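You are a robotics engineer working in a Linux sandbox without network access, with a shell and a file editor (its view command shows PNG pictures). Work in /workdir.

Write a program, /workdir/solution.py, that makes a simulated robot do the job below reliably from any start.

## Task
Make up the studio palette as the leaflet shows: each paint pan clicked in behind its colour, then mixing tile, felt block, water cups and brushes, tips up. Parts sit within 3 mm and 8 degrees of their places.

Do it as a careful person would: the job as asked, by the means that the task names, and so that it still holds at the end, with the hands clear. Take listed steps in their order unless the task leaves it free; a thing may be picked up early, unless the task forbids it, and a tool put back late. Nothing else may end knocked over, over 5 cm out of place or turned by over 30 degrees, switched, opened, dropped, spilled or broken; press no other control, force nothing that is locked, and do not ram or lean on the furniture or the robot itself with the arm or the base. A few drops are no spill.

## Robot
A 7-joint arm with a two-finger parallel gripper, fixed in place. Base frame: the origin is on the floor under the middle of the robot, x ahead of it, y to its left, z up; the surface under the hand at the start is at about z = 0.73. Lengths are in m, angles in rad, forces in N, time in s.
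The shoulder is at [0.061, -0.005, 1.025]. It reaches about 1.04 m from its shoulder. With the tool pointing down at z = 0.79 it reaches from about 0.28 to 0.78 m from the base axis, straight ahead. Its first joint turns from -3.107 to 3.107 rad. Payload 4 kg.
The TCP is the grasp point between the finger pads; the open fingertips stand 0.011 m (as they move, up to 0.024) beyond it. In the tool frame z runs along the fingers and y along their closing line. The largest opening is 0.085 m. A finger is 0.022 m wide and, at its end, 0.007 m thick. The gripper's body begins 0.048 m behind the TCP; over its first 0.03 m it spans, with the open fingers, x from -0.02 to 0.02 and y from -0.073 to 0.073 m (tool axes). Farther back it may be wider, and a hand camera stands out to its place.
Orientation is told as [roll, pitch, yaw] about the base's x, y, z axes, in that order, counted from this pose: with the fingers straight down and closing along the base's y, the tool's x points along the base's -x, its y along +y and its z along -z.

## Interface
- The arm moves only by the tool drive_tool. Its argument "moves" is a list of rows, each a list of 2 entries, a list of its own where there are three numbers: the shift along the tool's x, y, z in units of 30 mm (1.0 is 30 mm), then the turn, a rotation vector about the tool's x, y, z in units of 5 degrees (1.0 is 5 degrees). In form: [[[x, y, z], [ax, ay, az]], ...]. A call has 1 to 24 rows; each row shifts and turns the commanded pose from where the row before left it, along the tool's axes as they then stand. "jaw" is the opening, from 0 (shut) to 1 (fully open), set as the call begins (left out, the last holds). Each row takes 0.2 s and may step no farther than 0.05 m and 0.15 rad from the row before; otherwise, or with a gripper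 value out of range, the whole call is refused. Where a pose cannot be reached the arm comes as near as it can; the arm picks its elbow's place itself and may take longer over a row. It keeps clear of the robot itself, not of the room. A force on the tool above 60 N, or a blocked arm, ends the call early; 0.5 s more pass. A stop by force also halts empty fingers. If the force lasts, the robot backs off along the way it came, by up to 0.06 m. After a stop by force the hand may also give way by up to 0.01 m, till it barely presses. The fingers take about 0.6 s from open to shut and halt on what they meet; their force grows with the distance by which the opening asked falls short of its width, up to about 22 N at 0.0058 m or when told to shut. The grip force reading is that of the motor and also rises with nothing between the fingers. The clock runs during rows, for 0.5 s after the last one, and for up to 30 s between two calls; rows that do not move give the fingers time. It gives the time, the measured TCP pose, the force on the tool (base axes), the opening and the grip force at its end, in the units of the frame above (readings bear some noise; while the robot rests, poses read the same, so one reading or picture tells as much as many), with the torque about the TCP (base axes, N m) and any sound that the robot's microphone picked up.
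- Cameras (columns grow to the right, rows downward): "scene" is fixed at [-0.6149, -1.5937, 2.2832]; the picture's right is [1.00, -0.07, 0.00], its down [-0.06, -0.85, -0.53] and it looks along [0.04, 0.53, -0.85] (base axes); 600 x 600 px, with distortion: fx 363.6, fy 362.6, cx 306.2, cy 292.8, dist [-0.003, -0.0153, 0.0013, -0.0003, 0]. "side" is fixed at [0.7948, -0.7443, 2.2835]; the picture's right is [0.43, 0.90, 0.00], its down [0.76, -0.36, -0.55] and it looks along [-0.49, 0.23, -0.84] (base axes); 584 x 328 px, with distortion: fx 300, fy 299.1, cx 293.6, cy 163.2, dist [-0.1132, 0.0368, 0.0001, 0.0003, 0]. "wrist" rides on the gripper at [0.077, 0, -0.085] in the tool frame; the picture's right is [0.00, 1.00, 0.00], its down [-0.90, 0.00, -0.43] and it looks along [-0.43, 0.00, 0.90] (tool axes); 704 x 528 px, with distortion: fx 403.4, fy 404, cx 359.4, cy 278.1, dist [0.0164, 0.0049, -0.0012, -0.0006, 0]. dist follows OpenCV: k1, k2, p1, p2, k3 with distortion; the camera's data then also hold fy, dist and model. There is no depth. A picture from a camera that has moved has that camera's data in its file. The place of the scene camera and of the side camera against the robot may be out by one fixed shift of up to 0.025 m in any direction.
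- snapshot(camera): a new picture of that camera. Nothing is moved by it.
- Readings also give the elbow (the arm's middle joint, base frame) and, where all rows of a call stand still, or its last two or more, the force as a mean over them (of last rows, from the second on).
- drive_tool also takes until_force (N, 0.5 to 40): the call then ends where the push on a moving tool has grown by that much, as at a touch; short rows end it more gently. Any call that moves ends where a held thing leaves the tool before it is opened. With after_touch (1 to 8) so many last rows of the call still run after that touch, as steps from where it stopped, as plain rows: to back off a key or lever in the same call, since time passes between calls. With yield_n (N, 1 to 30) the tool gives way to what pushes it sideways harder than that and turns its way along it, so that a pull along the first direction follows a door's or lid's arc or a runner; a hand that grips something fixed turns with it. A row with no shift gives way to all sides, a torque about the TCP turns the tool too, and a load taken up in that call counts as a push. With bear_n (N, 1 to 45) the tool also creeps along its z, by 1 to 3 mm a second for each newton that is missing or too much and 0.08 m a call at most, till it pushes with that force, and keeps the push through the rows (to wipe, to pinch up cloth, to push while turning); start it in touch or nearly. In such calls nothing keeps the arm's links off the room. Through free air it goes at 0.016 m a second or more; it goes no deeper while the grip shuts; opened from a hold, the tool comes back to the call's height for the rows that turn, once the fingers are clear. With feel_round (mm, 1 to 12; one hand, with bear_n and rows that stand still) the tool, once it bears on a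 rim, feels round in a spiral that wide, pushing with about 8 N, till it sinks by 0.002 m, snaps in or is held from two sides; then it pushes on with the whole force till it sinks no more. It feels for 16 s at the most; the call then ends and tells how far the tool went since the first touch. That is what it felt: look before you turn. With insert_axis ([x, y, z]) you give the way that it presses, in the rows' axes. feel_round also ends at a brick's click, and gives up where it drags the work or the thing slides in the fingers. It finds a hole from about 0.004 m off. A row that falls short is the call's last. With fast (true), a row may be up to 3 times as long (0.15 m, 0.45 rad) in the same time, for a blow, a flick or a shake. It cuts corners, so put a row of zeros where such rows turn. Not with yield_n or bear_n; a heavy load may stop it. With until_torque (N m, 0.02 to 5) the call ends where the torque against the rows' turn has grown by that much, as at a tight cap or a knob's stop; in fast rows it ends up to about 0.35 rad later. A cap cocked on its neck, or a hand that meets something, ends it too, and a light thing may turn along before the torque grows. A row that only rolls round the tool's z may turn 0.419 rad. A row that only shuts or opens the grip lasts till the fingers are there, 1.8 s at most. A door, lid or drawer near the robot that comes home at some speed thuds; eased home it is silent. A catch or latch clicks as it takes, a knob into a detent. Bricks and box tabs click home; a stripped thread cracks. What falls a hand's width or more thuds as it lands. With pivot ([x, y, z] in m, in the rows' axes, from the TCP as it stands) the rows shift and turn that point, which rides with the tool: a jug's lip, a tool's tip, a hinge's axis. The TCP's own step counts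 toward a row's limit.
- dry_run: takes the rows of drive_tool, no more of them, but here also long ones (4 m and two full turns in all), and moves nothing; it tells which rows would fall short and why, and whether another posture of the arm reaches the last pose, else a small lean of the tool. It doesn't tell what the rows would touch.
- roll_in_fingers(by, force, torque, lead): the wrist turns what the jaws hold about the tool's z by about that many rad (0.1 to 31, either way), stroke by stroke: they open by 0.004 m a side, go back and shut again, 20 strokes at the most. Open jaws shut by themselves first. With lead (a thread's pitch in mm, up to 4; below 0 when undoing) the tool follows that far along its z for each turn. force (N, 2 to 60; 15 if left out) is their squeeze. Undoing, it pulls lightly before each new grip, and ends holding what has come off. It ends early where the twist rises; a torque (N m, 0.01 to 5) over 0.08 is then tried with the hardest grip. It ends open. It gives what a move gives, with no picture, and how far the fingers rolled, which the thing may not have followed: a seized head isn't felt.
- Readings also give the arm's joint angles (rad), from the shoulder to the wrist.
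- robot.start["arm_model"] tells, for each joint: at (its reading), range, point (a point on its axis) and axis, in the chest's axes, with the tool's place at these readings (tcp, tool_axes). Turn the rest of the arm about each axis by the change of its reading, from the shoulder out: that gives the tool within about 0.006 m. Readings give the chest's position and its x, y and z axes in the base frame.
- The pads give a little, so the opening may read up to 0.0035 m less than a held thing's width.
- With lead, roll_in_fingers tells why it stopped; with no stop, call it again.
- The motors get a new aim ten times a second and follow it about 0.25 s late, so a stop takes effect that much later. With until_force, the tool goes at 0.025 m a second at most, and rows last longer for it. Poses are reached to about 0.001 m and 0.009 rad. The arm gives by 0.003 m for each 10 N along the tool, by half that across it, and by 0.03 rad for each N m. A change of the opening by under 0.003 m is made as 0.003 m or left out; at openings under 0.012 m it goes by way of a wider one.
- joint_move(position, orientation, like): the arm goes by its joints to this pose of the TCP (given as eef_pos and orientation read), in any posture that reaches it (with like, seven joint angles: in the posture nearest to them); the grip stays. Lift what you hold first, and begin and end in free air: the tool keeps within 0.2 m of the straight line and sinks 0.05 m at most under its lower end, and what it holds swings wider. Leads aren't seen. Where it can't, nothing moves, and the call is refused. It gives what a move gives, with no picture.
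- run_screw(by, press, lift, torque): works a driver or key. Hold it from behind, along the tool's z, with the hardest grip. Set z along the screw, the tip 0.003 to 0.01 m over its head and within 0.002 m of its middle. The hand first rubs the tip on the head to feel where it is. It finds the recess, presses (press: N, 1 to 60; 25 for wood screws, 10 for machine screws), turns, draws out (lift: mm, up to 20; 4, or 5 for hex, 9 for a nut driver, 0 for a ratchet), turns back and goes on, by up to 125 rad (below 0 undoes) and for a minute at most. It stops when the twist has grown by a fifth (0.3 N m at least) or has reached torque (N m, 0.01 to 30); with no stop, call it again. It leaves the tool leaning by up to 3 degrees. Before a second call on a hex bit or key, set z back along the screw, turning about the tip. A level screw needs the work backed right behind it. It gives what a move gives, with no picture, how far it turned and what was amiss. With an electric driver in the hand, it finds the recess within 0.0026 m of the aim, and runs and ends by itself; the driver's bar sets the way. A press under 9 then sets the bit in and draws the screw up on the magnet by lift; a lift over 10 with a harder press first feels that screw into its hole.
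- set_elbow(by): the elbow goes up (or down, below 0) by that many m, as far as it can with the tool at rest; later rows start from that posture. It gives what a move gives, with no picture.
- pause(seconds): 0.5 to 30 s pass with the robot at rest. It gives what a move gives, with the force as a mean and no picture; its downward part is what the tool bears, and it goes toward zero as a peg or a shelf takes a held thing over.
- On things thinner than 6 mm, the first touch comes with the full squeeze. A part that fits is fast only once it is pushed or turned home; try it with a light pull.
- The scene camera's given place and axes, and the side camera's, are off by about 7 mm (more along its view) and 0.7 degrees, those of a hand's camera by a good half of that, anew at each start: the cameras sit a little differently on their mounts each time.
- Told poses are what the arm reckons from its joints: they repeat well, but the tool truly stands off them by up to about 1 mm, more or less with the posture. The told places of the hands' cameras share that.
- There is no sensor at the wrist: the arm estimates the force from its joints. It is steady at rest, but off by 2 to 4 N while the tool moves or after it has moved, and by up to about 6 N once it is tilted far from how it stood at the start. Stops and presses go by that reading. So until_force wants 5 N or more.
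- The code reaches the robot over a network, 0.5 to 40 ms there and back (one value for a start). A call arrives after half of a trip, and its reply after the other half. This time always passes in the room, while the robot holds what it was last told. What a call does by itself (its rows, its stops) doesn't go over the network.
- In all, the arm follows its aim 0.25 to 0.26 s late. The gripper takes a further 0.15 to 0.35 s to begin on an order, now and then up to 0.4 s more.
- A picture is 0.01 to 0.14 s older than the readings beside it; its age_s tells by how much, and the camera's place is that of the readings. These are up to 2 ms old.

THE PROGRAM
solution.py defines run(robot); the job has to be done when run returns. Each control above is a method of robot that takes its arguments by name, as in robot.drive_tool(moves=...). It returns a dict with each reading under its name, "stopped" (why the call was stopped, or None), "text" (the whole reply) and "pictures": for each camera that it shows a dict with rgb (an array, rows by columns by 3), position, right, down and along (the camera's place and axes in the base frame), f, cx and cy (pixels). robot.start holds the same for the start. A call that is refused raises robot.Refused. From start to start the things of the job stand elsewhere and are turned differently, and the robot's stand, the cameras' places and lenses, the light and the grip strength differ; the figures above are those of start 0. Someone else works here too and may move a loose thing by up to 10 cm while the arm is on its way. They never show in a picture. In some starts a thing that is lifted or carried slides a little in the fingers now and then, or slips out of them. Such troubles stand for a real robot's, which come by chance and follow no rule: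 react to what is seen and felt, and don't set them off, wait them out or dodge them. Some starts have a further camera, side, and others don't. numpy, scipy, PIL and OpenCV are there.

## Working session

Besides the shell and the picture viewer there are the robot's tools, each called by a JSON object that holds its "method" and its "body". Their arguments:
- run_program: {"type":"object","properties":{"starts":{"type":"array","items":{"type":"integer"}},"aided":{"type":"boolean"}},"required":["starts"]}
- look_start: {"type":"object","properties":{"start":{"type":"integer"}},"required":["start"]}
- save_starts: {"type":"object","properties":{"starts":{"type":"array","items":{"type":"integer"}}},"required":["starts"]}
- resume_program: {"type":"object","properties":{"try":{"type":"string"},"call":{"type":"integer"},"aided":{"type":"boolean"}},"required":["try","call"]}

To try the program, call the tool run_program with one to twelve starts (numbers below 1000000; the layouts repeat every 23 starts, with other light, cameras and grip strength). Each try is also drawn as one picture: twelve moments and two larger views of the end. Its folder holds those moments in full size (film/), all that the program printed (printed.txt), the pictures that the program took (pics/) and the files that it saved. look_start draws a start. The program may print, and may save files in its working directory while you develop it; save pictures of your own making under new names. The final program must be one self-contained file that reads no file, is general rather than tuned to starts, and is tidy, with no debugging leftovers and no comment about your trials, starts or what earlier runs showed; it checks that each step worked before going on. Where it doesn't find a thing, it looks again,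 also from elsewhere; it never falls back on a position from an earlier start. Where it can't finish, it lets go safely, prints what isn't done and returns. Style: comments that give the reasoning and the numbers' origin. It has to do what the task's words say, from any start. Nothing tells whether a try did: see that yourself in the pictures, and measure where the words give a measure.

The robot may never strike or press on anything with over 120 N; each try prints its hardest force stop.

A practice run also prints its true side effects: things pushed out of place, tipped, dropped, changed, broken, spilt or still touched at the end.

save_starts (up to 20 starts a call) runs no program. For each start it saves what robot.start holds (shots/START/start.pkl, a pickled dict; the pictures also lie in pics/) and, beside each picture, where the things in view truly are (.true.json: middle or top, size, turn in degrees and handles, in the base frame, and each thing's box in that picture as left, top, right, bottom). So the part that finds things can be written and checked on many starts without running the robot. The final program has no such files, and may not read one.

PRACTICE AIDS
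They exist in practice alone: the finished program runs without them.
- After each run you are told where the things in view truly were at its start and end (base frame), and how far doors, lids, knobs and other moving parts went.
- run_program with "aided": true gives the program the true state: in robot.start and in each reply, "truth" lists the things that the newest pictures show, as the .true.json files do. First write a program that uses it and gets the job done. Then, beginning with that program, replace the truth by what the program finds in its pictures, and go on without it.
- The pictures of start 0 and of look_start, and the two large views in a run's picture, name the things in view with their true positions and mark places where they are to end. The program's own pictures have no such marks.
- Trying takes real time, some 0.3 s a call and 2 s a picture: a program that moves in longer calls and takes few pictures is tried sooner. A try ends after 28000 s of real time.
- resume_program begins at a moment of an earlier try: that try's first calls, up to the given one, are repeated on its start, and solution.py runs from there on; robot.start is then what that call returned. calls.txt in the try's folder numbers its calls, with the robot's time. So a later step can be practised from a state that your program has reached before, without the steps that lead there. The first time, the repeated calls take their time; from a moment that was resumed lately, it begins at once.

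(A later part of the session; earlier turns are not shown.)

```bash
cd /workdir && cat src/f_arm.py src/g_bench.py
```

```text
# ---------------------------------------------------------------------------
# Moving

ARM_STIFFNESS = 10 / (3 * MM)


class Arm:
    """Drives the tool to poses. Rows add up on the robot's commanded pose, which is not told. It is
    reckoned here as `aim`, and a Kalman filter trims it by the poses measured in free air, which
    scatter about it by 0.3 mm and 3 mrad."""

    SCATTER = np.diag([0.3 * MM] * 3 + [3e-3] * 3) ** 2
    STILL = [[0, 0, 0], [0, 0, 0]]

    def __init__(self, robot):
        self.robot = robot
        self.clicks = 0
        self.read(robot.start)
        self.aim, self.aim_doubt = self.tool, self.SCATTER.copy()
        model = robot.start["arm_model"]
        shoulder, elbow, wrist = np.array(model["point"])[[1, 3, 5]]
        self.shoulder = robot.start["chest position"] + shoulder
        self.length = norm(elbow - shoulder) + norm(wrist - elbow)
        self.hand_length = norm(model["tcp"] - wrist)

    def read(self, reply):
        self.tool = pose(reply["eef_pos"], Rotation.from_euler("xyz", reply["orientation"]).as_rotvec())
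        self.tool = self.tool @ hand_pose((0, 0, 0))
        self.opening = reply["grip_width"]
        self.force = norm(reply["ft_force"])
        self.stopped = reply["stopped"] or ("out of reach" if "out of reach" in reply["text"] else None)
        self.clicks += "snap" in reply["text"] or "click" in reply["text"]

    def take_posture(self):
        """Brings the elbow up and the last joint to the side of its end stop from which the hand
        can turn right by most of a turn; heading_of counts on that."""
        bearing = bearing_of(self.tool[:3, 3])
        place = [0.5 * np.cos(bearing), 0.5 * np.sin(bearing), float(self.tool[2, 3])]
        self.read(self.robot.joint_move(position=place, orientation=[0.0, 0.0, bearing - 0.5],
                                        like=[bearing, 0.5, 0.0, 1.4, 0.0, 1.25, np.pi - 0.5]))
        self.aim, self.aim_doubt = self.tool, self.SCATTER.copy()

    @staticmethod
    def rows(start, goals, pace, turn):
        """Equal steps along straight ways from goal to goal."""
        rows = []
        for goal in goals:
            step = step_between(start, goal)
            count = int(np.ceil(max(norm(step[:3]) / pace, norm(step[3:]) / turn, 1e-6)))
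            stops = [between(start, goal, share) for share in np.linspace(0, 1, count + 1)]
            for step in map(step_between, stops, stops[1:]):
                rows.append([(step[:3] / (30 * MM)).tolist(), (step[3:] / (5 * DEG)).tolist()])
            start = goal
        return rows

    def move(self, *goals, pace=40 * MM, rest=0, opening=None, **stops):
        """Goes through the goals at `pace` a row. Gives False if the robot stopped on the way."""
        rows = self.rows(self.aim, goals, pace, 0.13) + [self.STILL] * rest
        if opening is not None:
            stops["jaw"] = float(np.clip(opening / (85 * MM), 0, 1))
        for first in range(0, len(rows), 24):
            self.read(self.robot.drive_tool(moves=rows[first:first + 24], **stops))
            if self.stopped:
                break
        self.follow(goals[-1] if goals else self.aim)
        return not self.stopped

    def follow(self, goal):
        """Brings the reckoned aim up to date after a move toward the goal."""
        back = inv(goal) @ self.aim
        carry = np.kron(np.eye(2), back[:3, :3])
        carry[:3, 3:] = np.cross(back[:3, 3], back[:3, :3].T).T
        self.aim_doubt = carry @ self.aim_doubt @ carry.T + 0.005 * self.SCATTER
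        self.aim = goal
        miss = step_between(goal, self.tool)
        if self.stopped and "row's line" in self.stopped:
            line = np.r_[unit(back[:3, 3]), 0, 0, 0]
            self.aim = nudged(goal, line * (line @ miss))
            self.aim_doubt += np.outer(line, line) * (2 * MM) ** 2
        elif self.stopped or (self.force < 3 and norm(miss[:3]) > 3 * MM):
            self.aim, self.aim_doubt = self.tool, 25 * self.SCATTER
        elif self.force < 3:
            gain = self.aim_doubt @ inv(self.aim_doubt + self.SCATTER)
            self.aim = nudged(goal, gain @ miss)
            self.aim_doubt -= gain @ self.aim_doubt

    def feel_round(self):
        """Bears down lightly and feels round in a small spiral until the load sinks."""
        self.read(self.robot.drive_tool(moves=[self.STILL] * 2, bear_n=9, feel_round=3,
                                        insert_axis=(-self.tool[2, :3]).tolist()))
        self.aim, self.aim_doubt = self.tool, 25 * self.SCATTER

    def set_opening(self, opening):
        self.move(rest=1, opening=opening)

    def stretch(self, tool):
        """How far the arm has to be straightened for a pose; 1 is all the way."""
        return norm(put(tool, (0, 0, -self.hand_length)) - self.shoulder) / self.length

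    def can_follow(self, goals):
        rows = self.rows(self.aim, goals, 1.0, np.pi)
        return "fall short" not in self.robot.dry_run(moves=rows)["text"]


# ---------------------------------------------------------------------------
# The bench: where things are, how to look at them, and how to get about without touching them

DESK = 0.73                             # as told; the palette is touched for the exact height
FLOORS = np.array([0, 4, 8]) * MM       # the desk, the pans' tray and the board of the other parts
HEADROOM = 26 * MM                      # over the palette's top; clears its holder and the brush rack
HIGH, LOW = 0.22, 0.15                  # heights of the TCP over the desk for looking
# Spots to look at, as (distance, bearing): together they cover the desk as far as the arm reaches.
LOOKOUTS = [(0.6, 2), (0.67, 30), (0.64, -24), (0.46, -25), (0.46, 25), (0.7, 5), (0.6, 55), (0.6, -52)]
PIXEL_GRID = np.array(list(itertools.product(range(50, 700, 100), range(50, 400, 100))))


@dataclass(eq=False)
class Part:
    kind: Kind
    name: str
    seat: np.ndarray            # its foot when it is home, in the palette's frame
    colour: np.ndarray = None   # a pan's tone: at first that of its swatch
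    frame: np.ndarray = None    # where it was last seen
    lost: bool = True
    placed: bool = False


def kit_parts():
    """All parts in the leaflet's order. Each pocket lies right behind its swatch."""
    def part(kind, name, hole, yaw=0.0):
        return Part(kind, name, level_pose(hole - UP * kind.depth, yaw))

    def numbered(kind, holes, yaw=0.0):
        return [part(kind, f"{kind.name} {number}", hole, yaw) for number, hole in enumerate(holes, 1)]

    return (numbered(PAN, POCKETS, np.pi / 2) + [part(TILE, TILE.name, TILE_RECESS), part(FELT, FELT.name, FELT_RECESS)]
            + numbered(CUP, CUP_RECESSES) + numbered(BRUSH, BRUSH_HOLES))


class Bench:
    def __init__(self, robot):
        self.robot = robot
        self.arm = Arm(robot)
        self.mount = np.eye(4)
        self.desk = DESK
        self.palette = None
        self.rack = None
        self.parts = kit_parts()
        self.load = None        # the part in the hand
        self.held = None        # its pose in the tool's frame

    # -- what is where

    def frame_of(self, part):
        if part is self.load:
            return self.arm.tool @ self.held
        return self.palette @ part.seat if part.placed else part.frame

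    def others(self, part=None):
        """The parts that stand at known places, apart from this one and the one in the hand."""
        return [other for other in self.parts if not other.lost and other not in (part, self.load)]

    def obstacles(self, part=None):
        """Points on all that the hand has to keep clear of."""
        clouds = [np.zeros((1, 3))]
        if self.palette is not None:
            clouds += [put(self.palette, HOLDER_POINTS), put(self.palette, PALETTE_POINTS)]
        if self.rack is not None:
            clouds.append(put(self.rack, RACK_POINTS))
        for other in self.parts:
            if other.frame is not None and other not in (part, self.load):
                clouds.append(put(self.frame_of(other), other.kind.points()))
        return np.vstack(clouds)

    def on_palette(self, place):
        return np.all(np.abs(put(inv(self.palette), place)[:2]) < PALETTE_SIZE[:2] / 2)

    # -- getting about

    def is_clear(self, tool, opening, points):
        """Whether the hand and its load keep 8 mm from the points."""
        riders = [(tool, hand_boxes(opening))]
        if self.load:
            riders.append((tool @ self.held, self.load.kind.box()))
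        return all(clearance(frame, boxes, points) > 8 * MM for frame, boxes in riders)

    def route(self, goal, opening):
        """The lowest clear way up, across and down to a pose; it may swing in toward the robot."""
        start, points = self.arm.aim, self.obstacles()
        corners = np.vstack([box_corners(*box) for box in hand_boxes(opening)])
        if self.load:
            corners = np.vstack([corners, put(self.held, self.load.kind.corners())])
        halfway = halfway_between(start, goal)
        inward = -unit(halfway[:3, 3] * [1, 1, 0])
        lowest = min((corners @ tool[2, :3]).min() for tool in (start, halfway, goal))
        first = max(self.desk + PALETTE_SIZE[2] + HEADROOM - lowest, start[2, 3], goal[2, 3])
        for height, swing in itertools.product(first + np.arange(12) * 15 * MM, (0, 0.05, 0.1)):
            way = [at_height(tool, height) for tool in (start, shifted(halfway, swing * inward), goal)]
            poses = [between(a, b, share) for a, b in zip(way, way[1:]) for share in np.linspace(0, 1, 12)]
            if all(self.is_clear(tool, opening, points) for tool in poses):
                break
        return way + [goal]

    def travel(self, goal, opening=None):
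        """Rises first and sinks last, with a halt at both corners, which the arm would else cut."""
        arm = self.arm
        up, halfway, over, goal = self.route(goal, max(arm.opening, opening or 0))
        pace = 30 * MM if self.load else 45 * MM
        legs = [dict(goals=[up], pace=pace / 2), dict(goals=[halfway, over], pace=pace, opening=opening),
                dict(goals=[goal], pace=pace / 2)]
        for leg in legs:
            goals = leg.pop("goals")
            if len(goals) > 1 or abs(goals[0][2, 3] - arm.aim[2, 3]) > 0.5 * MM:
                arrived = arm.move(*goals, rest=1, **leg)
                self.check_load()
                if not arrived:
                    raise Trouble(f"the arm stopped on its way ({arm.stopped})")

    def check_load(self):
        """The pads give by up to 3.5 mm, so fingers that have shut further are empty."""
        if self.load and (self.arm.opening < self.load.kind.size[1] - 4.5 * MM or "left" in (self.arm.stopped or "")):
            part, part.frame, part.lost = self.load, self.frame_of(self.load), True
            self.load = None
            raise Trouble(f"{part.name} is no longer between the fingers")

    # -- looking

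    def look(self):
        picture = self.robot.snapshot(camera="wrist")["pictures"]["wrist"]
        return View(picture, self.mount, self.arm.tool, self.arm.opening)

    def look_at(self, place, height, turn=0.0):
        """A picture with the place about 15 degrees ahead of the camera, well clear of the fingers."""
        heading = bearing_of(place) - 15 * DEG - turn
        ahead = 0.077 - np.tan(15 * DEG) * (height + 0.085)
        spot = np.array(place[:2]) + ahead * np.array([np.cos(heading), np.sin(heading)])
        spot *= np.clip(norm(spot), 0.36, 0.7) / norm(spot)
        tool = hand_pose((*spot, self.desk + height), heading)
        while not self.is_clear(tool, 70 * MM, self.obstacles()):
            tool = shifted(tool, UP * 20 * MM)
        self.travel(tool, None if self.load else 70 * MM)
        return self.look()

    @staticmethod
    def lookouts():
        return [distance * np.array([np.cos(bearing * DEG), np.sin(bearing * DEG)]) for distance, bearing in LOOKOUTS]

    def in_front(self, view, part, frame):
        """The fingers, and the other parts that lie nearer to the camera than this pose."""
        def distance(other, at):
            return norm(view.eye_in(at) - UP * other.kind.size[2] / 2)

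        near = [other for other in self.others(part) if distance(other, self.frame_of(other)) < distance(part, frame)]
        return view.hand + [put(self.frame_of(other), other.kind.corners()) for other in near]

    # -- the palette

    def fit_palette(self, view, guess, doubt):
        bodies = [put(guess @ part.seat if part.placed else self.frame_of(part), part.kind.corners())
                  for part in self.parts if not part.lost]
        return fit_outline(view, palette_outline, guess, doubt, view.hand + bodies)

    def spot_palette(self, view):
        """The swatches repeat every 35 mm, so the search also answers one swatch to the side; the
        fit of the whole outline tells which answer is right."""
        found = search_plane(view, np.vstack([STRIP_EDGES, SWATCH_EDGES]), self.desk + PALETTE_SIZE[2],
                             np.arange(-180, 180, 2) * DEG, 2 * MM, 6)
        fits = [self.fit_palette(view, guess, doubts(5, 5, 0.6, 3)) for guess, _ in found]
        return max(fits, key=lambda fit: fit.agreement * min(fit.in_view, 0.5), default=Fit(None, 0, 0))

    def find_palette(self):
        """Searches the desk. A palette seen from aside only counts after a look at its middle."""
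        places = self.lookouts() if self.palette is None else [self.palette[:2, 3]] + self.lookouts()
        for place in places:
            for _ in range(3):
                fit = self.spot_palette(self.look_at(place, HIGH - 0.03))
                if fit.agreement < 0.45:
                    break
                if fit.agreement > 0.75 and fit.in_view > 0.55 and norm(fit.frame[:2, 3] - place) < 0.08:
                    self.set_palette(fit.frame)
                    return
                place = fit.frame[:2, 3]
        raise Trouble("the palette is nowhere to be seen")

    def set_palette(self, frame):
        self.palette = level_pose((*frame[:2, 3], self.desk + PALETTE_SIZE[2]), yaw_of(frame))

    def track_palette(self, view):
        """The palette's pose as this very picture has it, or None if it has been moved away. A
        middling fit has to beat those one swatch to either side."""
        fit = self.fit_palette(view, self.palette, doubts(2, 1, 0.3, 0.7))
        if fit.agreement < 0.85:
            beside = [self.palette @ pose(side * (POCKETS[1] - POCKETS[0])) for side in (-1, 1)]
            rivals = [self.fit_palette(view, guess, doubts(2, 1, 0.3, 0.7)).agreement for guess in beside]
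            if fit.agreement < max(0.65, *rivals):
                return None
        self.set_palette(fit.frame)
        return fit.frame

    def calibrate(self):
        """Finds how the camera truly sits on the hand. The palette must stay put while the hand
        turns about over it; that leaves the height open, which one light touch settles."""
        for _ in range(4):
            self.find_palette()
            sightings = []
            for turn in (160 * DEG, 80 * DEG, 0.0):
                view = self.look_at(self.palette[:2, 3], HIGH - 0.05, turn)
                sightings.append((view, self.spot_palette(view), 0.6 * MM))
            if not self.solve_mount(sightings, self.desk + PALETTE_SIZE[2], 4 * MM):
                continue
            top, view = self.touch_palette()
            sightings.append((view, self.fit_palette(view, self.palette, doubts(3, 5, 0.6, 1)), 0.25 * MM))
            if self.solve_mount(sightings, top, 0.1 * MM):
                view, fit, _ = sightings[2]
                for pan, swatch in zip(self.parts, SWATCHES):
                    pan.colour = tone(view.colour(fit.frame @ pose(swatch), (18 * MM, 6 * MM)))
                return
        raise Trouble("the views of the palette do not agree with each other")

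    def touch_palette(self):
        """Feels the bare wood between pockets and cups; gives its height and a close picture."""
        arm, opening = self.arm, 14 * MM
        tips = put(self.palette, np.array([77, -23, 0]) * MM)
        heading = min(wrap(yaw_of(self.palette) + np.pi / 2), bearing_of(tips) - 5 * DEG)
        touching = hand_pose(tips + UP * finger_reach(opening), heading)
        self.travel(shifted(touching, UP * 30 * MM), opening)
        view = self.look()
        if arm.move(shifted(touching, -UP * 20 * MM), pace=2.2 * MM, until_force=6):
            raise Trouble("the fingers did not meet the palette")
        return arm.tool[2, 3] - finger_reach(arm.opening) + arm.force / ARM_STIFFNESS, view

    def solve_mount(self, sightings, top, top_doubt):
        """Fits the camera's offset and the palette's pose to (view, fit, doubt) sightings. Keeps
        them and gives True if the sightings agree."""
        if any(fit.agreement < 0.6 for _, fit, _ in sightings):
            return False

        def misses(values):
            mount, palette = pose(values[:3], values[3:6]), level_pose(values[6:9], values[9])
            seen = [step_between(palette, view.told @ mount @ inv(view.camera) @ fit.frame)
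                    / np.repeat([doubt, 2.5e-3], 3) for view, fit, doubt in sightings]
            # The mount is told to be off by about 4 mm, more along the view, and 0.4 degrees.
            return np.concatenate(seen + [values[:6] / [5e-3, 5e-3, 10e-3, 8e-3, 8e-3, 8e-3],
                                          [(values[8] - top) / top_doubt]])

        first = np.r_[np.zeros(6), self.palette[:3, 3], yaw_of(self.palette)]
        solved = least_squares(misses, first, x_scale=1e-3)
        if np.abs(solved.fun).max() > 6:
            return False
        self.mount, self.desk = pose(solved.x[:3], solved.x[3:6]), solved.x[8] - PALETTE_SIZE[2]
        self.palette = level_pose(solved.x[6:9], solved.x[9])
        return True

    # -- the loose parts

    def floors_at(self, place, kind):
        """The heights at which a part may stand there. A brush stands only in its rack."""
        if self.on_palette(place):
            return [self.palette[2, 3]]
        return self.desk + (FLOORS[-1:] if kind is BRUSH else FLOORS)

    def sightings(self, view, kind, taken):
        """Sure fits of this kind in the picture, away from the (kind, pose) pairs already taken."""
        levels = [self.desk + FLOORS[-1 if kind is BRUSH else 1]]
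        if any(self.on_palette(view.point_at(pixel, self.palette[2, 3])) for pixel in PIXEL_GRID):
            levels.append(self.palette[2, 3])
        rated = []
        for number, level in enumerate(levels):
            for guess, score in guesses(view, kind, level):
                if self.on_palette(guess[:3, 3]) == (number == 1) and score + 1 > kind.sure:
                    floors = [level] if kind is PAN else self.floors_at(guess[:3, 3], kind)
                    fit = max((fit_standing(view, kind, guess, floor, view.hand) for floor in floors),
                              key=lambda fit: fit.agreement)
                    if fit.in_view > 0.8 and score + fit.agreement > kind.sure:
                        rated.append((score + fit.agreement, fit.frame))
        found = []
        for _, frame in sorted(rated, key=lambda entry: -entry[0]):
            middle = put(frame, UP * kind.size[2] / 2)[None]
            if all(clearance(at, other.box(), middle) > kind.size[1] / 4 for other, at in taken):
                taken.append((kind, frame))
                found.append(frame)
        return found

    def find_parts(self):
        """Looks for all lost parts: first where they were last seen, then all over the desk. The
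        pans stand together and so do the rest, so a look that shows only some of a group is
        followed by two more at that spot, from other sides."""
        lost = [part for part in self.parts if part.lost]
        taken = [(part.kind, self.frame_of(part)) for part in self.others()]
        found = {kind: [] for kind in (TILE, CUP, FELT, BRUSH, PAN)}

        def missing(kind):
            return sum(part.kind is kind for part in lost) > len(found[kind])

        def closer(frames):
            place = np.mean(frames, axis=0)[:2, 3]
            return [(place, HIGH, 70 * DEG, False), (place, LOW, 0.0, False)]

        seen_at = [part.frame for part in lost if part.frame is not None]
        looks = [(np.mean(seen_at, axis=0)[:2, 3], HIGH, 0.0, False)] + closer(seen_at) if seen_at else []
        places = self.lookouts()[1:] + self.lookouts()[:1]
        looks += [(place, HIGH, turn, True) for turn in (0.0, 70 * DEG) for place in places]
        while looks and any(map(missing, found)):
            place, height, turn, follow_up = looks.pop(0)
            view = self.look_at(place, height, turn)
            for group in ([TILE, CUP, FELT, BRUSH], [PAN]):
                new = []
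                for kind in filter(missing, group):
                    frames = self.sightings(view, kind, taken)
                    found[kind] += [(frame, top_tone(view, kind, frame)) for frame in frames]
                    new += frames
                if follow_up and new and any(map(missing, group)):
                    looks[:0] = closer(new)
        for kind, seen in found.items():
            self.identify([part for part in lost if part.kind is kind], seen)
        if len(found[BRUSH]) == 2:
            one, other = (frame[:3, 3] for frame, _ in found[BRUSH])
            if abs(norm(one - other) - RACK_PITCH) < 10 * MM:
                self.rack = level_pose((one + other) / 2, bearing_of(one - other))

    @staticmethod
    def identify(parts, seen):
        """Shares out (pose, tone) sightings; pans go by the least total difference in colour."""
        if not parts or not seen:
            return
        costs = [[np.sum((part.colour - colour) ** 2) if part.kind is PAN else 0 for _, colour in seen] for part in parts]
        for row, column in zip(*linear_sum_assignment(costs)):
            parts[row].frame, parts[row].colour = seen[column]
            parts[row].lost = False
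```

```bash
cd /workdir && cat src/h_job.py; cat tail_dev.py dev.py digest.py part.sh ed.py
```

```text
# ---------------------------------------------------------------------------
# The job

@dataclass
class Grip:
    """One way to have the fingers round a part: by which turn of it, and how far open."""
    turn: np.ndarray
    opening: float
    cost: float


class Job(Bench):
    def best_grips(self, part, frame, grasp):
        """The ways to hold a part that stands at a pose, the best first: with room all the way
        down, short of the arm's full stretch, and with the camera on the robot's side."""
        kind, points, grips = part.kind, self.obstacles(part), []
        points = points[norm(points[:, :2] - frame[:2, 3], axis=1) < 0.2]
        for turn, gap in itertools.product(kind.turns(), (12 * MM, 6 * MM)):
            tool, opening = frame @ turn @ grasp, kind.size[1] + gap
            twist = heading_of(tool) - bearing_of(tool[:3, 3])
            stretch = self.arm.stretch(shifted(tool, UP * kind.size[2]))
            if not -205 * DEG < twist < 20 * DEG or stretch > 0.99:
                continue
            room = min((clearance(shifted(tool, UP * rise), hand_boxes(opening), points)
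                        for rise in np.arange(0, 0.1, 0.02) if len(points)), default=1)
            if room > 1 * MM:
                cost = (max(0, 1 - room / (10 * MM)) ** 2 * 8 + (gap < 10 * MM) + max(0, stretch - 0.94) * 60
                        + abs(twist + 25 * DEG) / (90 * DEG))
                grips.append(Grip(turn, opening, cost))
        return sorted(grips, key=lambda grip: grip.cost)

    def can_visit(self, *tools):
        """Whether the arm can come down on these poses, one after the other."""
        way = []
        for before, tool in zip((self.arm.aim,) + tools, tools):
            over = shifted(tool, UP * 0.05)
            way += [shifted(halfway_between(before, tool), UP * 0.05), over, tool, over]
        return self.arm.can_follow(way)

    def plan(self, part):
        """The grasp, and the grips for taking the part and for leaving it, that the arm can follow."""
        plans, seat = [], self.palette @ part.seat
        for lean in part.kind.leans:
            grasp = part.kind.grasp(lean * DEG)
            for take, leave in itertools.product(self.best_grips(part, part.frame, grasp)[:4],
                                                 self.best_grips(part, seat, grasp)[:4]):
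                plans.append((take.cost + leave.cost + lean / 25, grasp, take, leave))
        for _, grasp, take, leave in sorted(plans, key=lambda plan: plan[0])[:12]:
            if self.can_visit(part.frame @ take.turn @ grasp, seat @ leave.turn @ grasp):
                return grasp, take, leave
        raise Trouble(f"the hand has no way to {part.name}")

    def lose(self, part, why):
        """Parts of one kind look alike, so when one is astray all the loose ones are sought anew."""
        for other in self.parts:
            other.lost |= other.kind is part.kind and not other.placed
        return Trouble(f"{part.name} {why}")

    def locate(self, view, part, guess):
        """The part's exact pose. Its size in the picture tells which floor it stands on."""
        kind, bodies = part.kind, self.in_front(view, part, guess)
        rough = fit_outline(view, loose_outline(kind), guess, doubts(4, 2, 0.3, 5), bodies, reach=10).frame
        fits = [fit_standing(view, kind, rough, floor, bodies) for floor in self.floors_at(guess[:3, 3], kind)]
        best = max(fits, key=lambda fit: fit.agreement).frame
        free = fit_outline(view, loose_outline(kind), best, doubts(5, 5, 0.2, 3), bodies, reach=3).frame
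        fit = min(fits, key=lambda fit: abs(fit.frame[2, 3] - free[2, 3]))
        if fit.agreement < 0.7 or fit.in_view < 0.4:
            raise self.lose(part, "is not where it was seen")
        if kind is PAN:
            colour = top_tone(view, kind, fit.frame)
            if min(self.parts[:len(POCKETS)], key=lambda pan: norm(pan.colour - colour)) is not part:
                raise self.lose(part, "has another colour than before")
        return level_pose(fit.frame[:3, 3], yaw_of(fit.frame))

    def take(self, part, grasp, grip):
        """Looks at the part from just above, since it may have been moved, and grips it."""
        arm, kind = self.arm, part.kind
        self.travel(shifted(part.frame @ grip.turn @ grasp, kind.rise()), grip.opening)
        part.frame = self.locate(self.look(), part, part.frame @ grip.turn)
        tool = part.frame @ grasp
        if not arm.move(shifted(tool, 0.9 * kind.rise()), tool, pace=5 * MM, until_force=8):
            raise self.lose(part, "was not reached: the fingers met something on their way down")
        arm.set_opening(0)
        if abs(arm.opening - kind.size[1]) > 3.5 * MM:
            arm.set_opening(grip.opening)
            raise self.lose(part, "is not between the fingers")
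        # The closing fingers have centred it between them.
        self.load, self.held = part, inv(arm.tool) @ part.frame
        self.held[1, 3] = 0

    def see_load(self, view):
        """Refits the part in the hand. The pads leave it free to slide and to pitch only; if it has
        done so by much, the fit is begun from many such poses."""
        kind, frame = self.load.kind, self.frame_of(self.load)
        fit = fit_outline(view, kind.outline, frame, doubts(1.2, 0.4, 0.6, 0.6), view.hand)
        if fit.agreement < 0.85:
            tips = put(self.arm.tool, UP * (finger_reach(self.arm.opening) - kind.pad))
            axis = self.arm.tool[:3, 1]
            doubt = np.array([5 * MM, 1 * MM, 3 * MM, 0.01, 0.15, 0.01])
            fits = [fit_outline(view, kind.outline, shifted(turned_about(frame, tips, axis * pitch * DEG), -UP * drop * MM),
                                doubt, view.hand) for pitch in (0, -12, 12) for drop in (0, 4, 8)]
            best = max(fits, key=lambda fit: fit.agreement)
            fit = best if best.agreement > fit.agreement + 0.08 else fit
        if fit.agreement < 0.6:
            raise Trouble(f"{self.load.name} cannot be made out between the fingers")
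        self.held = inv(view.tool) @ fit.frame

    def lower_into(self, goal):
        """Lowers the load into a recess and tells whether it went in. A pocket leaves less than
        0.5 mm on each side, which is about the arm's scatter, so the load may have to feel its way."""
        arm, depth = self.arm, self.load.kind.depth
        home = goal @ inv(self.held)

        def is_in():
            self.check_load()
            return self.frame_of(self.load)[2, 3] - goal[2, 3] < depth - 3.2 * MM

        if arm.move(*(shifted(home, UP * (depth + gap)) for gap in (8 * MM, 3 * MM)), pace=5 * MM, until_force=8):
            arm.move(shifted(home, -UP * 5 * MM), pace=1.2 * MM, until_force=6)
        if not is_in() and self.frame_of(self.load)[2, 3] - goal[2, 3] < depth + 3 * MM:
            arm.feel_round()
        return is_in()

    def insert(self, part, grasp, grip):
        """Carries the part to its place and puts it in. Part and palette are measured in the same
        picture, so the camera's errors cancel. Gives the grip with which that was done."""
        for _ in range(5):
            seat = self.palette @ part.seat @ grip.turn
            self.travel(shifted(seat @ inv(self.held), UP * (part.kind.depth + HEADROOM)))
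            view = self.look()
            palette = self.track_palette(view)
            if palette is None:
                self.find_palette()
                seat = self.palette @ part.seat
                grip = next((grip for grip in self.best_grips(part, seat, grasp)[:8]
                             if self.can_visit(seat @ grip.turn @ grasp)), None)
                if grip is None:
                    break
                continue
            self.see_load(view)
            seat = palette @ part.seat @ grip.turn
            if self.lower_into(level_pose(seat[:3, 3], yaw_of(seat))):
                return grip
        raise Trouble(f"{part.name} does not go into its place")

    def let_go(self, opening):
        """Opens the fingers and rises clear of the part."""
        part, part.frame, self.load = self.load, self.frame_of(self.load), None
        self.arm.set_opening(opening)
        self.arm.move(shifted(self.arm.aim, part.kind.rise()), pace=15 * MM, rest=1)

    def put_back(self):
        """Sets the load down where it was taken from."""
        part = self.load
        tool = part.frame @ inv(self.held)
        self.travel(shifted(tool, UP * (RACK_HEIGHT + 6 * MM)))
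        self.arm.move(shifted(tool, -UP * 8 * MM), pace=2 * MM, until_force=6)
        self.check_load()
        self.let_go(part.kind.size[1] + 8 * MM)
        part.lost = True

    def press(self):
        """Pushes straight down; push fits want up to 24 N, and the arm gives 0.55 mm for each."""
        self.arm.move(shifted(self.arm.aim, -UP * 18 * MM), pace=1.5 * MM, until_force=27)

    def press_from_above(self, part):
        opening = 14 * MM
        top, grasp = self.palette @ part.seat @ pose(UP * PAN.size[2]), hand_pose(UP * finger_reach(opening))
        tool = top @ self.best_grips(part, top, grasp)[0].turn @ grasp
        self.travel(shifted(tool, UP * 17 * MM), opening)
        self.arm.move(shifted(tool, -UP * 4 * MM), pace=2 * MM, until_force=6)
        self.press()

    def is_home(self, view, palette, part):
        seat = palette @ part.seat
        fit = fit_outline(view, above(part.kind.outline, part.kind.depth + MM), seat,
                          doubts(1.5, 1.5, 1, 3), self.in_front(view, part, seat))
        off = step_between(seat, fit.frame)
        return fit.agreement > 0.6 and norm(off[:2]) < 2.5 * MM and off[2] < 3 * MM

    def put_in(self, part):
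        arm = self.arm
        grasp, take, leave = self.plan(part)
        self.take(part, grasp, take)
        clicks = arm.clicks
        leave = self.insert(part, grasp, leave)
        if part.kind is PAN and arm.clicks == clicks:
            self.press()
        self.let_go(leave.opening)
        view = self.look()
        palette = self.track_palette(view)
        if palette is None or not self.is_home(view, palette, part):
            part.lost = True
            raise Trouble(f"{part.name} is not in its place")
        part.placed = True
        for _ in range(2):
            if part.kind is PAN and arm.clicks == clicks:
                self.press_from_above(part)

    def work(self):
        self.arm.take_posture()
        self.calibrate()
        self.find_parts()
        for part in self.parts:
            for _ in range(4):
                try:
                    if self.load:
                        self.put_back()
                    if part.lost:
                        self.find_parts()
                    if not part.lost:
                        self.put_in(part)
                    break
                except Trouble as trouble:
                    print(f"Trying again: {trouble}")
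        self.look_at(self.palette[:2, 3], HIGH)


def run(robot):
    job = Job(robot)
    try:
        job.work()
    except Trouble as trouble:
        print(f"Stopped: {trouble}")
    undone = [part.name for part in job.parts if not part.placed]
    print("Not done: " + ", ".join(undone) if undone else "The palette is made up.")
# ---- development hooks
import pickle, time, traceback
LOG=open('trace.txt','w'); VIEWS=[]; T0=time.time(); J={}
def tr(*a): print(*a,file=LOG,flush=True)
def r1(x,k=1e3,d=1): return np.round(np.asarray(x)*k,d).tolist()
class Spy:
    def __init__(s,r): s._r=r; s.n=0; s.start=r.start; s.Refused=r.Refused; s.truth=r.start.get('truth'); s.t=0
    def __getattr__(s,name):
        f=getattr(s._r,name)
        def g(**kw):
            s.n+=1; r=f(**kw)
            if name=='snapshot': s.truth=r.get('truth'); return r
            if name=='dry_run':
                if 'short' in r['text']: tr(f'  #{s.n} dry',r['text'][:160])
                return r
            s.t=r['time_s']; heard=[l for l in r['text'].split('\n') if 'heard' in l]
            tr(f"  #{s.n} t{r['time_s']} {name[:5]} {len(kw.get('moves',[]))}",{k:(round(v,2) if isinstance(v,float) else v) for k,v in kw.items() if k in('jaw','until_force','bear_n','feel_round')},r1(r['eef_pos']),r1(r['orientation'],1/DEG),'F',r['ft_force'],'w',r1(r['grip_width']),r['gripper_force'],'j',r1([r['joint angles'][i] for i in (2,3,5,6)],1,2),(r['stopped'] or '').replace('the force on the tool changed by as much as was asked','touch').split('; the commanded')[0][:120],*heard,*[l for l in r['text'].split('\n') if 'reach' in l])
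            return r
        return g
def hook(cls,name,before=None,after=None):
    f=getattr(cls,name)
    def g(self,*a,**k):
        if before: before(self,*a,**k)
        r=f(self,*a,**k)
        if after: after(self,r,*a,**k)
        return r
    setattr(cls,name,g)
def fr(F): return None if F is None else (r1(F[:3,3]),r1(yaw_of(F),1/DEG),r1(tilt_of(F),1/DEG))
_fit=fit_outline
LAST={}
def fit_outline(view,outline,guess,doubt,*a,**k):
    f=_fit(view,outline,guess,doubt,*a,**k); LAST['f']=f; LAST['g']=guess; LAST.setdefault('all',[]).append(round(float(f.agreement),2)); return f
def lastfit(): f=LAST['f']; return f"d={r1(step_between(LAST['g'],f.frame))} ag {f.agreement:.2f} iv {f.in_view:.2f}"
def on_look(s,v):
    VIEWS.append(dict(n=s.robot.n,tool=v.tool,opening=s.arm.opening,mount=s.mount,palette=s.palette,desk=s.desk,load=s.load and s.load.name,held=s.held,truth=s.robot.truth,parts=[(p.frame,p.lost,p.placed,p.colour) for p in s.parts]))
    tr(f'  #{s.robot.n} PICTURE')
def near_truth(s,F):
    T=[t for t in (s.robot.truth or []) if 'palette' not in t['name'] and 'stand' not in t['name']]
    if not T or F is None: return ''
    t=min(T,key=lambda t:norm(np.array(t['centre'][:2])-F[:2,3])); return f"TRUE {t['name']} {t['centre']} {t['yaw']} {t.get('tilt')} {t.get('foot_top_z')}"
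hook(Bench,'look',after=on_look)
hook(Bench,'spot_palette',after=lambda s,f,v:tr('spot_palette',fr(f.frame),round(f.agreement,2),round(f.in_view,2)))
hook(Bench,'solve_mount',after=lambda s,r,S,top,d:tr('mount',r,r1(step_between(np.eye(4),s.mount)),'top',r1(top),fr(s.palette),[r1(step_between(s.palette,v.told@s.mount@inv(v.camera)@f.frame)) for v,f,_ in S if f.frame is not None]))
hook(Bench,'track_palette',after=lambda s,r,v:tr('track',lastfit()))
hook(Bench,'find_parts',after=lambda s,r:[tr('part',p.name,p.lost,fr(p.frame),near_truth(s,p.frame)) for p in s.parts if not p.placed])
hook(Job,'put_in',before=lambda s,p:tr('=====',p.name,f'real {time.time()-T0:.0f}s'))
hook(Job,'plan',after=lambda s,r,p:tr('plan lean',r1(np.pi-tilt_of(r[0]),1/DEG),[(r1(yaw_of(g.turn),1/DEG),r1(g.opening),r1(g.cost,1)) for g in r[1:]]))
hook(Job,'locate',after=lambda s,r,v,p,g:tr('locate',fr(r),'moved',r1(step_between(g,r)),LAST['all'][-5:],r1(LAST['f'].frame[2,3]-r[2,3]),near_truth(s,r)))
def b4(s,v): J['held']=s.held; J['n']=len(LAST['all'])
hook(Job,'see_load',before=b4,after=lambda s,r,*a:tr('see_load',r1(step_between(J['held'],s.held)),LAST['all'][J['n']:],near_truth(s,s.frame_of(s.load))))
hook(Job,'is_home',after=lambda s,r,v,P,p:tr('is_home',r,lastfit(),near_truth(s,P@p.seat)))
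def on_check(s):
    if s.load and s.palette is not None and s.on_palette(s.frame_of(s.load)[:3,3]) and s.arm.stopped:
        tr('contact foot rel seat',r1(put(inv(s.palette),s.frame_of(s.load)[:3,3])-s.load.seat[:3,3],1e3,2))
hook(Bench,'check_load',before=on_check)
_ti=Trouble.__init__
def ti(s,m): _ti(s,m); tr('TROUBLE',m,lastfit() if LAST else '')
Trouble.__init__=ti
_run=run
def run(robot):
    try: _run(Spy(robot))
    finally:
        pickle.dump(VIEWS,open('views.pkl','wb')); tr(f'end real {time.time()-T0:.0f}s'); LOG.close()
import glob, json, pickle, numpy as np, cv2
def load_src():
    return ''.join(open(f).read() for f in sorted(glob.glob('/workdir/src/*.py')))
exec(compile(load_src(),'core','exec'))
from mont import mont
R0=np.diag([-1.,1,-1])
def tool_from(r):
    T=np.eye(4); T[:3,:3]=Rotation.from_euler('xyz',r['orientation']).as_matrix()@R0; T[:3,3]=r['eef_pos']; return T
def start_view(s,mount=np.eye(4)):
    d=pickle.load(open(f'/workdir/shots/{s}/start.pkl','rb'))
    return View(d['pictures']['wrist'],mount,tool_from(d),d['grip_width'])
def truth(s):
    T={}
    for c in ['scene','wrist','side']:
        try:
            for t in json.load(open(f'/workdir/shots/{s}/pics/000_{c}.true.json'))['things']: T[(t['name'],tuple(t['centre']))]=t
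        except FileNotFoundError: pass
    return list(T.values())
def canvas(v,k=2): return cv2.resize(v.rgb[:,:,::-1].astype(np.uint8),None,fx=k,fy=k,interpolation=cv2.INTER_CUBIC)
def draw(im,v,frame,outline,k=2,col=(0,255,0),bodies=None):
    rows=outline(v.eye_in(frame))
    if bodies is not None:
        rows,n,e,f=v.find_edges(frame,rows,2,v.open_area(bodies))
        px=v.project(put(frame,rows[:,PLACE])); good=f&(np.abs(((px-e)*n).sum(1))<1)
    else: px=v.project(put(frame,rows[:,PLACE])); good=np.ones(len(px),bool)
    for u,g in zip(px,good):
        cv2.circle(im,tuple(int(a) for a in np.clip((u+0.5)*k*8-4,-1e5,1e5)),8,col if g else (0,0,255),-1,cv2.LINE_AA,3)
def run_views(run, final_mount=False):
    """{call number: (View, record)} of a dev run."""
    out={}; R=pickle.load(open(f'/workdir/runs/{run}/views.pkl','rb'))
    pics=sorted(f for f in glob.glob(f'/workdir/runs/{run}/pics/*_wrist.png') if not f.endswith('000_wrist.png'))
    for rec,f in zip(R,pics):
        p=json.load(open(f[:-3]+'json')); p['rgb']=cv2.imread(f)[:,:,::-1]
        out[rec['n']]=(View(p,R[-1]['mount'] if final_mount else rec['mount'],rec['tool'],rec['opening']),rec)
    return out
def bgr(v): return np.ascontiguousarray(v.rgb[:,:,::-1].astype(np.uint8))
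class Offline(Job):
    def __init__(s,rec):
        s.desk=rec['desk']; s.palette=rec['palette']; s.mount=rec['mount']; s.parts=kit_parts(); s.held=rec['held']
        for p,(f,l,pl,c) in zip(s.parts,rec['parts']): p.frame,p.lost,p.placed,p.colour=f,l,pl,c
        s.load=next((p for p in s.parts if p.name==rec['load']),None)
        s.arm=Arm.__new__(Arm); s.arm.tool=s.arm.aim=rec['tool']; s.arm.opening=rec['opening']
import sys,re,glob,ast,numpy as np
def L(s): return ast.literal_eval(s)
for d in sorted(glob.glob(f'runs/{sys.argv[1]}_start*'),key=lambda d:int(d.split('start')[1])):
    try: T=open(d+'/trace.txt').read().split('\n')
    except FileNotFoundError: continue
    part='setup'; notes=[]; ag={'track':[],'locate':[],'load':[],'home':[],'spot':[]}; feels=[]; snaps=0; pics=0; t_first=None; slides=[]
    for l in T:
        if l.startswith('====='):
            part=l[6:].split(' real')[0].replace('paint ',''); 
            if t_first is None: t_first=(t,pics)
        m=re.match(r'  #(\d+) t([\d.]+)',l)
        if m: n,t=int(m[1]),float(m[2])
        if 'PICTURE' in l: pics+=1
        if 'feel_round' in l: feels.append(part.replace('pan ',''))
        snaps+='snap' in l
        if l.startswith('track'): ag['track'].append(float(re.search(r'ag ([\d.]+)',l)[1]))
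        if l.startswith('is_home'):
            ag['home'].append((float(re.search(r'ag ([\d.]+)',l)[1]),part))
        if l.startswith('locate'):
            mv=L(re.search(r'moved (\[.*?\])',l)[1]); ag['locate'].append((max(L(re.search(r'moved \[.*?\] (\[.*?\])',l)[1])[1:]),part))
            if np.hypot(*mv[:2])>3.5: notes.append(f'{part} #{n} locate moved {mv}')
        if l.startswith('see_load'):
            a,b=re.findall(r'\[.*?\]',l)[:2]; a,b=L(a),L(b); ag['load'].append((b[0],part))
            if np.linalg.norm(a[:3])>1.6 or max(map(abs,a[3:]))>30 or len(b)>1: notes.append(f'{part} #{n} load {a} {b}')
        if l.startswith('TROUBLE') or l.startswith('mount False') or 'heard' in l and 'snap' not in l or ' dry ' in l: notes.append(f'{part} #{n} '+l.strip()[:230])
        elif m and re.search(r'stopped|reach',l) and not re.search('touch|it sank',l): notes.append(f'{part} '+l.strip()[:260])
    print(d[5:],f'setup {t_first} end {t} snaps {snaps} feels {feels} min',{k:min(v) for k,v in ag.items() if v},T[-2])
    for x in notes[:int(sys.argv[2]) if len(sys.argv)>2 else 12]: print('    ',x)
# usage: part.sh run 'name' [cols]
awk -v p="===== $2 " 'index($0,"=====")==1{f=(index($0,p)==1)} f' runs/$1/trace.txt | sed -E 's/ j \[[^]]*\]//; s/until_force/uf/; s/drive //' | cut -c1-${3:-190}
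def sub(f,a,b):
    f='/workdir/'+f; s=open(f).read(); assert s.count(a)==1,(f,a,s.count(a)); open(f,'w').write(s.replace(a,b))
def span(f,a,b,new):
    f='/workdir/'+f; s=open(f).read(); i=s.index(a); j=s.index(b,i); open(f,'w').write(s[:i]+new+s[j:])
```

```bash
cd /workdir && ./part.sh 013_start15 'paint pan 3' 210 | head -80; cat runs/013_start15/printed.txt | head -30; ls runs/013_start15
```

```text
===== paint pan 3 real 197s
plan lean 14.0 [(0.0, 32.0, 0.0), (0.0, 26.0, 3.9)]
  #64 t121.1 9 {'jaw': 0.38} [697.2, 365.1, 814.7] [0.2, -13.8, 0.3] F [-0.2, -1.9, 0.4] w 31.9 0.0 
  #65 t122.1 2 {} [696.7, 365.2, 805.7] [0.2, -13.8, 0.3] F [0.6, -0.3, 0.1] w 31.9 0.1 
  #66 PICTURE
locate ([701.3, 365.5, 735.3], -0.3, 0.0) moved [-0.5, 0.4, 0.2, 0.1, 0.2, -13.3] [0.96, 0.75, 0.96, 0.82, 0.96] 0.3 TRUE red paint pan [0.702, 0.366, 0.742] -90.0 0 [0.734, 0.75]
  #67 t124.3 8 {'uf': 8} [696.3, 365.1, 768.2] [0.1, -13.8, -0.2] F [1.1, -0.2, 1.4] w 31.9 0.1 
  #68 t125.5 1 {'jaw': 0.0} [696.9, 365.0, 768.2] [0.1, -13.8, -0.2] F [0.8, -0.3, 0.7] w 20.1 30.3 
  #69 t126.8 4 {} [696.6, 365.6, 809.5] [0.1, -13.8, -0.2] F [1.1, -0.5, 0.0] w 20.1 29.6 
  #70 t129.9 13 {} [537.5, 69.4, 809.5] [0.2, -13.5, 6.4] F [0.9, -1.4, 0.3] w 20.1 30.0 
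  #71 PICTURE
track d=[-0.0, -0.1, 0.1, -1.5, -0.6, 0.6] ag 0.98 iv 0.63
see_load [-0.9, 0.0, 2.4, -0.8, -19.0, 1.7] [0.77, 0.91, 0.37, 0.79, 0.92, 0.5, 0.37, 0.64, 0.55, 0.16] TRUE red paint pan [0.543, 0.07, 0.784] -84.0 1 [0.776, 0.792]
  #72 t131.9 6 {'uf': 8} [539.0, 69.2, 784.1] [0.2, -13.0, 6.5] F [0.5, -1.6, 0.5] w 20.1 30.3 
  #73 t133.4 12 {'uf': 6} [539.1, 69.1, 783.9] [0.1, -13.0, 6.5] F [-0.2, -1.6, 1.1] w 20.1 30.1 stopped in row 4: touch
contact foot rel seat [0.29, 0.52, 8.2]
  #74 t139.8 2 {'bear_n': 9, 'feel_round': 3} [537.2, 69.3, 778.8] [0.1, -13.2, 7.1] F [-0.8, -0.4, 2.5] w 20.1 30.1 stopped in row 2: it sank and bears again, or is held from two sides
contact foot rel seat [-0.13, -1.23, 3.11]
  #75 t140.9 3 {} [537.3, 69.1, 807.4] [0.1, -13.3, 7.1] F [-0.7, -0.4, -0.1] w 20.1 29.8 
  #76 t142.0 3 {} [538.9, 69.2, 807.7] [0.1, -12.7, 6.6] F [-0.4, 0.0, 0.8] w 20.1 30.2 
  #77 PICTURE
track d=[-0.1, 0.3, 0.1, -1.5, -0.7, -0.3] ag 0.97 iv 0.61
see_load [0.3, -0.0, -0.2, -2.2, 5.7, 0.1] [0.91] TRUE red paint pan [0.544, 0.07, 0.782] -83.0 1 [0.774, 0.79]
  #78 t143.2 5 {'uf': 8} [539.0, 69.4, 793.3] [0.1, -12.7, 6.6] F [0.9, -0.8, 0.9] w 0.0 24.6 stopped in row 4: the held thing left the tool
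contact foot rel seat [0.11, 0.24, 17.42]
TROUBLE paint pan 3 is no longer between the fingers d=[0.3, -0.0, -0.2, -2.2, 5.7, 0.1] ag 0.91 iv 0.36
  #79 t145.5 9 {} [539.0, 68.9, 950.8] [0.1, -12.8, 6.7] F [-0.3, 0.0, 1.0] w 0.0 24.0 
  #80 t147.1 5 {'jaw': 0.82} [537.8, 71.2, 950.8] [-0.2, 0.1, -7.7] F [1.7, 0.6, 1.6] w 70.3 0.0 
  #81 PICTURE
part paint pan 3 False ([540.1, 69.5, 751.1], 6.0, 0.1) TRUE red paint pan [0.542, 0.07, 0.753] -84.0 0 [0.745, 0.761]
part paint pan 4 False ([585.5, 309.0, 735.2], 0.2, 0.0) TRUE pink paint pan [0.586, 0.31, 0.742] -90.0 0 [0.734, 0.75]
part paint pan 5 False ([702.1, 252.9, 735.3], -0.4, 0.0) TRUE purple paint pan [0.702, 0.254, 0.742] -90.0 0 [0.734, 0.75]
part paint pan 6 False ([527.6, 365.2, 735.1], 0.2, 0.0) TRUE brown paint pan [0.528, 0.31, 0.742] -90.0 0 [0.734, 0.75]
part paint pan 7 False ([585.5, 252.8, 735.1], -0.1, 0.0) TRUE teal paint pan [0.586, 0.254, 0.742] -90.0 0 [0.734, 0.75]
part paint pan 8 False ([701.7, 308.9, 735.2], -0.2, 0.0) TRUE green paint pan [0.702, 0.31, 0.742] -90.0 0 [0.734, 0.75]
part paint pan 9 False ([527.6, 309.1, 735.2], -0.0, 0.0) TRUE brown paint pan [0.528, 0.31, 0.742] -90.0 0 [0.734, 0.75]
part paint pan 10 False ([643.7, 252.6, 735.1], -1.3, 0.0) TRUE black paint pan [0.644, 0.254, 0.742] -90.0 0 [0.734, 0.75]
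part paint pan 11 False ([585.6, 365.2, 735.1], 0.3, 0.0) TRUE pink paint pan [0.586, 0.31, 0.742] -90.0 0 [0.734, 0.75]
part paint pan 12 False ([643.8, 365.2, 735.1], 0.5, 0.0) TRUE pink paint pan [0.586, 0.31, 0.742] -90.0 0 [0.734, 0.75]
part mixing tile False ([586.8, -279.9, 730.9], 89.3, 0.1) TRUE mixing tile [0.584, -0.279, 0.746] -90.0 0 [0.738, 0.754]
part felt block False ([524.9, -279.7, 735.3], -90.6, 0.0) TRUE felt blotting block [0.525, -0.278, 0.749] -90.0 0 [0.738, 0.76]
part water cup 1 False ([644.4, -319.8, 739.2], 0.8, 0.1) TRUE water cup [0.645, -0.319, 0.757] -90.0 0 [0.738, 0.776]
part water cup 2 False ([645.0, -239.7, 739.2], 0.4, 0.1) TRUE water cup [0.645, -0.239, 0.757] -90.0 0 [0.738, 0.776]
part brush 1 False ([707.4, -315.2, 739.1], 0.1, 0.1) TRUE mop brush [0.708, -0.315, 0.805] -90.0 0 [0.738, 0.873]
part brush 2 False ([708.1, -245.5, 738.9], -0.6, 0.1) TRUE mop brush [0.708, -0.245, 0.805] -90.0 0 [0.738, 0.873]
===== paint pan 3 real 247s
plan lean 8.0 [(0.0, 26.0, 3.6), (0.0, 26.0, 3.7)]
  #83 t150.5 5 {'jaw': 0.31} [537.1, 68.6, 951.2] [0.0, -8.1, 6.2] F [1.1, -0.2, -0.1] w 26.2 0.0 
  #84 t152.4 7 {} [536.2, 69.5, 820.2] [0.1, -8.0, 6.2] F [0.1, -1.0, 0.5] w 26.2 0.1 
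  #85 PICTURE
locate ([538.5, 69.1, 750.7], 6.7, 0.0) moved [-1.7, -0.3, -0.4, 0.8, -1.1, 11.3] [0.3, 0.37, 0.85, 0.72, 0.85] -3.1 TRUE red paint pan [0.542, 0.07, 0.753] -84.0 0 [0.745, 0.761]
  #86 t154.6 8 {'uf': 8} [534.7, 68.7, 784.1] [0.1, -8.0, 6.7] F [0.0, -0.3, 1.2] w 26.2 0.0 
  #87 t155.8 1 {'jaw': 0.0} [534.7, 69.0, 784.4] [0.1, -8.1, 6.7] F [0.0, 0.1, 1.3] w 20.1 29.5 
  #88 t156.9 3 {} [535.6, 68.7, 811.0] [0.0, -8.1, 6.7] F [0.8, -0.7, 0.1] w 20.1 29.7 
  #89 t158.0 3 {} [538.3, 68.9, 811.0] [0.0, -8.1, 6.7] F [0.2, 0.2, 0.3] w 20.1 30.1 
  #90 PICTURE
track d=[0.3, -0.1, 0.1, -1.3, -1.0, 0.4] ag 0.98 iv 0.63
see_load [3.5, -0.3, -3.5, 8.7, -33.8, -14.1] [0.72, 0.91, 0.91, 0.29, 0.84, 0.82, 0.92, 0.91, 0.42, 0.55] TRUE red paint pan [0.546, 0.07, 0.78] -84.0 2 [0.772, 0.789]
  #91 t159.6 4 {'uf': 8} [536.2, 68.9, 791.5] [-0.3, -6.3, 7.1] F [0.0, -2.3, 0.8] w 20.1 29.8 
  #92 t161.5 12 {'uf': 6} [536.1, 69.5, 789.6] [-0.2, -6.3, 7.1] F [0.5, -0.9, 5.4] w 0.0 21.2 stopped in row 7: touch
contact foot rel seat [-0.12, 0.28, 7.0]
TROUBLE paint pan 3 is no longer between the fingers d=[-1.4, -0.4, 4.8, 4.1, 218.2, 2.8] ag 0.55 iv 0.49
  #93 t164.1 9 {} [536.3, 69.0, 949.0] [-0.3, -6.3, 7.1] F [0.1, -0.7, 0.7] w 0.0 21.8 
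  #94 t165.6 5 {'jaw': 0.82} [537.3, 70.5, 951.3] [0.0, -0.2, -7.8] F [0.5, -1.1, 0.2] w 70.3 0.2 
  #95 PICTURE
  #96 t170.2 11 {'jaw': 0.82} [541.4, 74.1, 951.3] [-0.1, -0.2, -77.8] F [0.3, -1.0, 0.9] w 70.3 0.1 
  #97 PICTURE
  #98 t174.7 11 {'jaw': 0.82} [555.6, 67.6, 951.0] [0.1, -0.2, -7.9] F [1.2, -1.6, 0.9] w 70.3 0.0 
  #99 t176.2 5 {} [555.3, 68.2, 880.9] [0.0, -0.2, -7.9] F [1.4, -2.3, 1.2] w 70.3 0.0 
  #100 PICTURE
  #101 t179.6 5 {} [555.5, 67.5, 952.1] [0.1, -0.2, -7.9] F [0.6, -0.4, 1.4] w 70.3 0.0 
  #102 t181.7 7 {'jaw': 0.82} [575.8, 333.8, 950.9] [-0.2, 0.0, 15.0] F [1.5, -1.1, 0.0] w 70.3 0.1 
  #103 PICTURE
  #104 t187.1 15 {'jaw': 0.82} [580.2, -257.9, 950.9] [0.1, 0.2, -39.1] F [0.9, -0.8, 1.5] w 70.3 0.1 
  #105 PICTURE
  #106 t191.1 5 {'jaw': 0.82} [413.2, -190.6, 951.4] [-0.1, 0.0, -40.1] F [1.1, -1.2, 1.0] w 70.3 0.0 
  #107 PICTURE
  #108 t197.1 11 {'jaw': 0.82} [412.6, 192.6, 950.7] [0.0, 0.1, 9.8] F [0.9, -0.5, 1.3] w 70.3 0.0 
  #109 PICTURE
  #110 t202.5 9 {'jaw': 0.82} [692.6, 61.8, 951.5] [0.0, 0.1, -10.1] F [1.0, -1.8, 0.6] w 70.3 0.1 
Trying again: paint pan 3 is no longer between the fingers
Trying again: paint pan 3 is no longer between the fingers
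Trying again: paint pan 3 is not where it was seen
Trying again: paint pan 3 is not where it was seen
Trying again: the hand has no way to paint pan 4
Trying again: the hand has no way to paint pan 4
Trying again: the hand has no way to paint pan 4
Trying again: the hand has no way to paint pan 4
Not done: paint pan 3, paint pan 4
calls.txt
film
film.png
pics
printed.txt
solution.py
trace.txt
views.pkl
```

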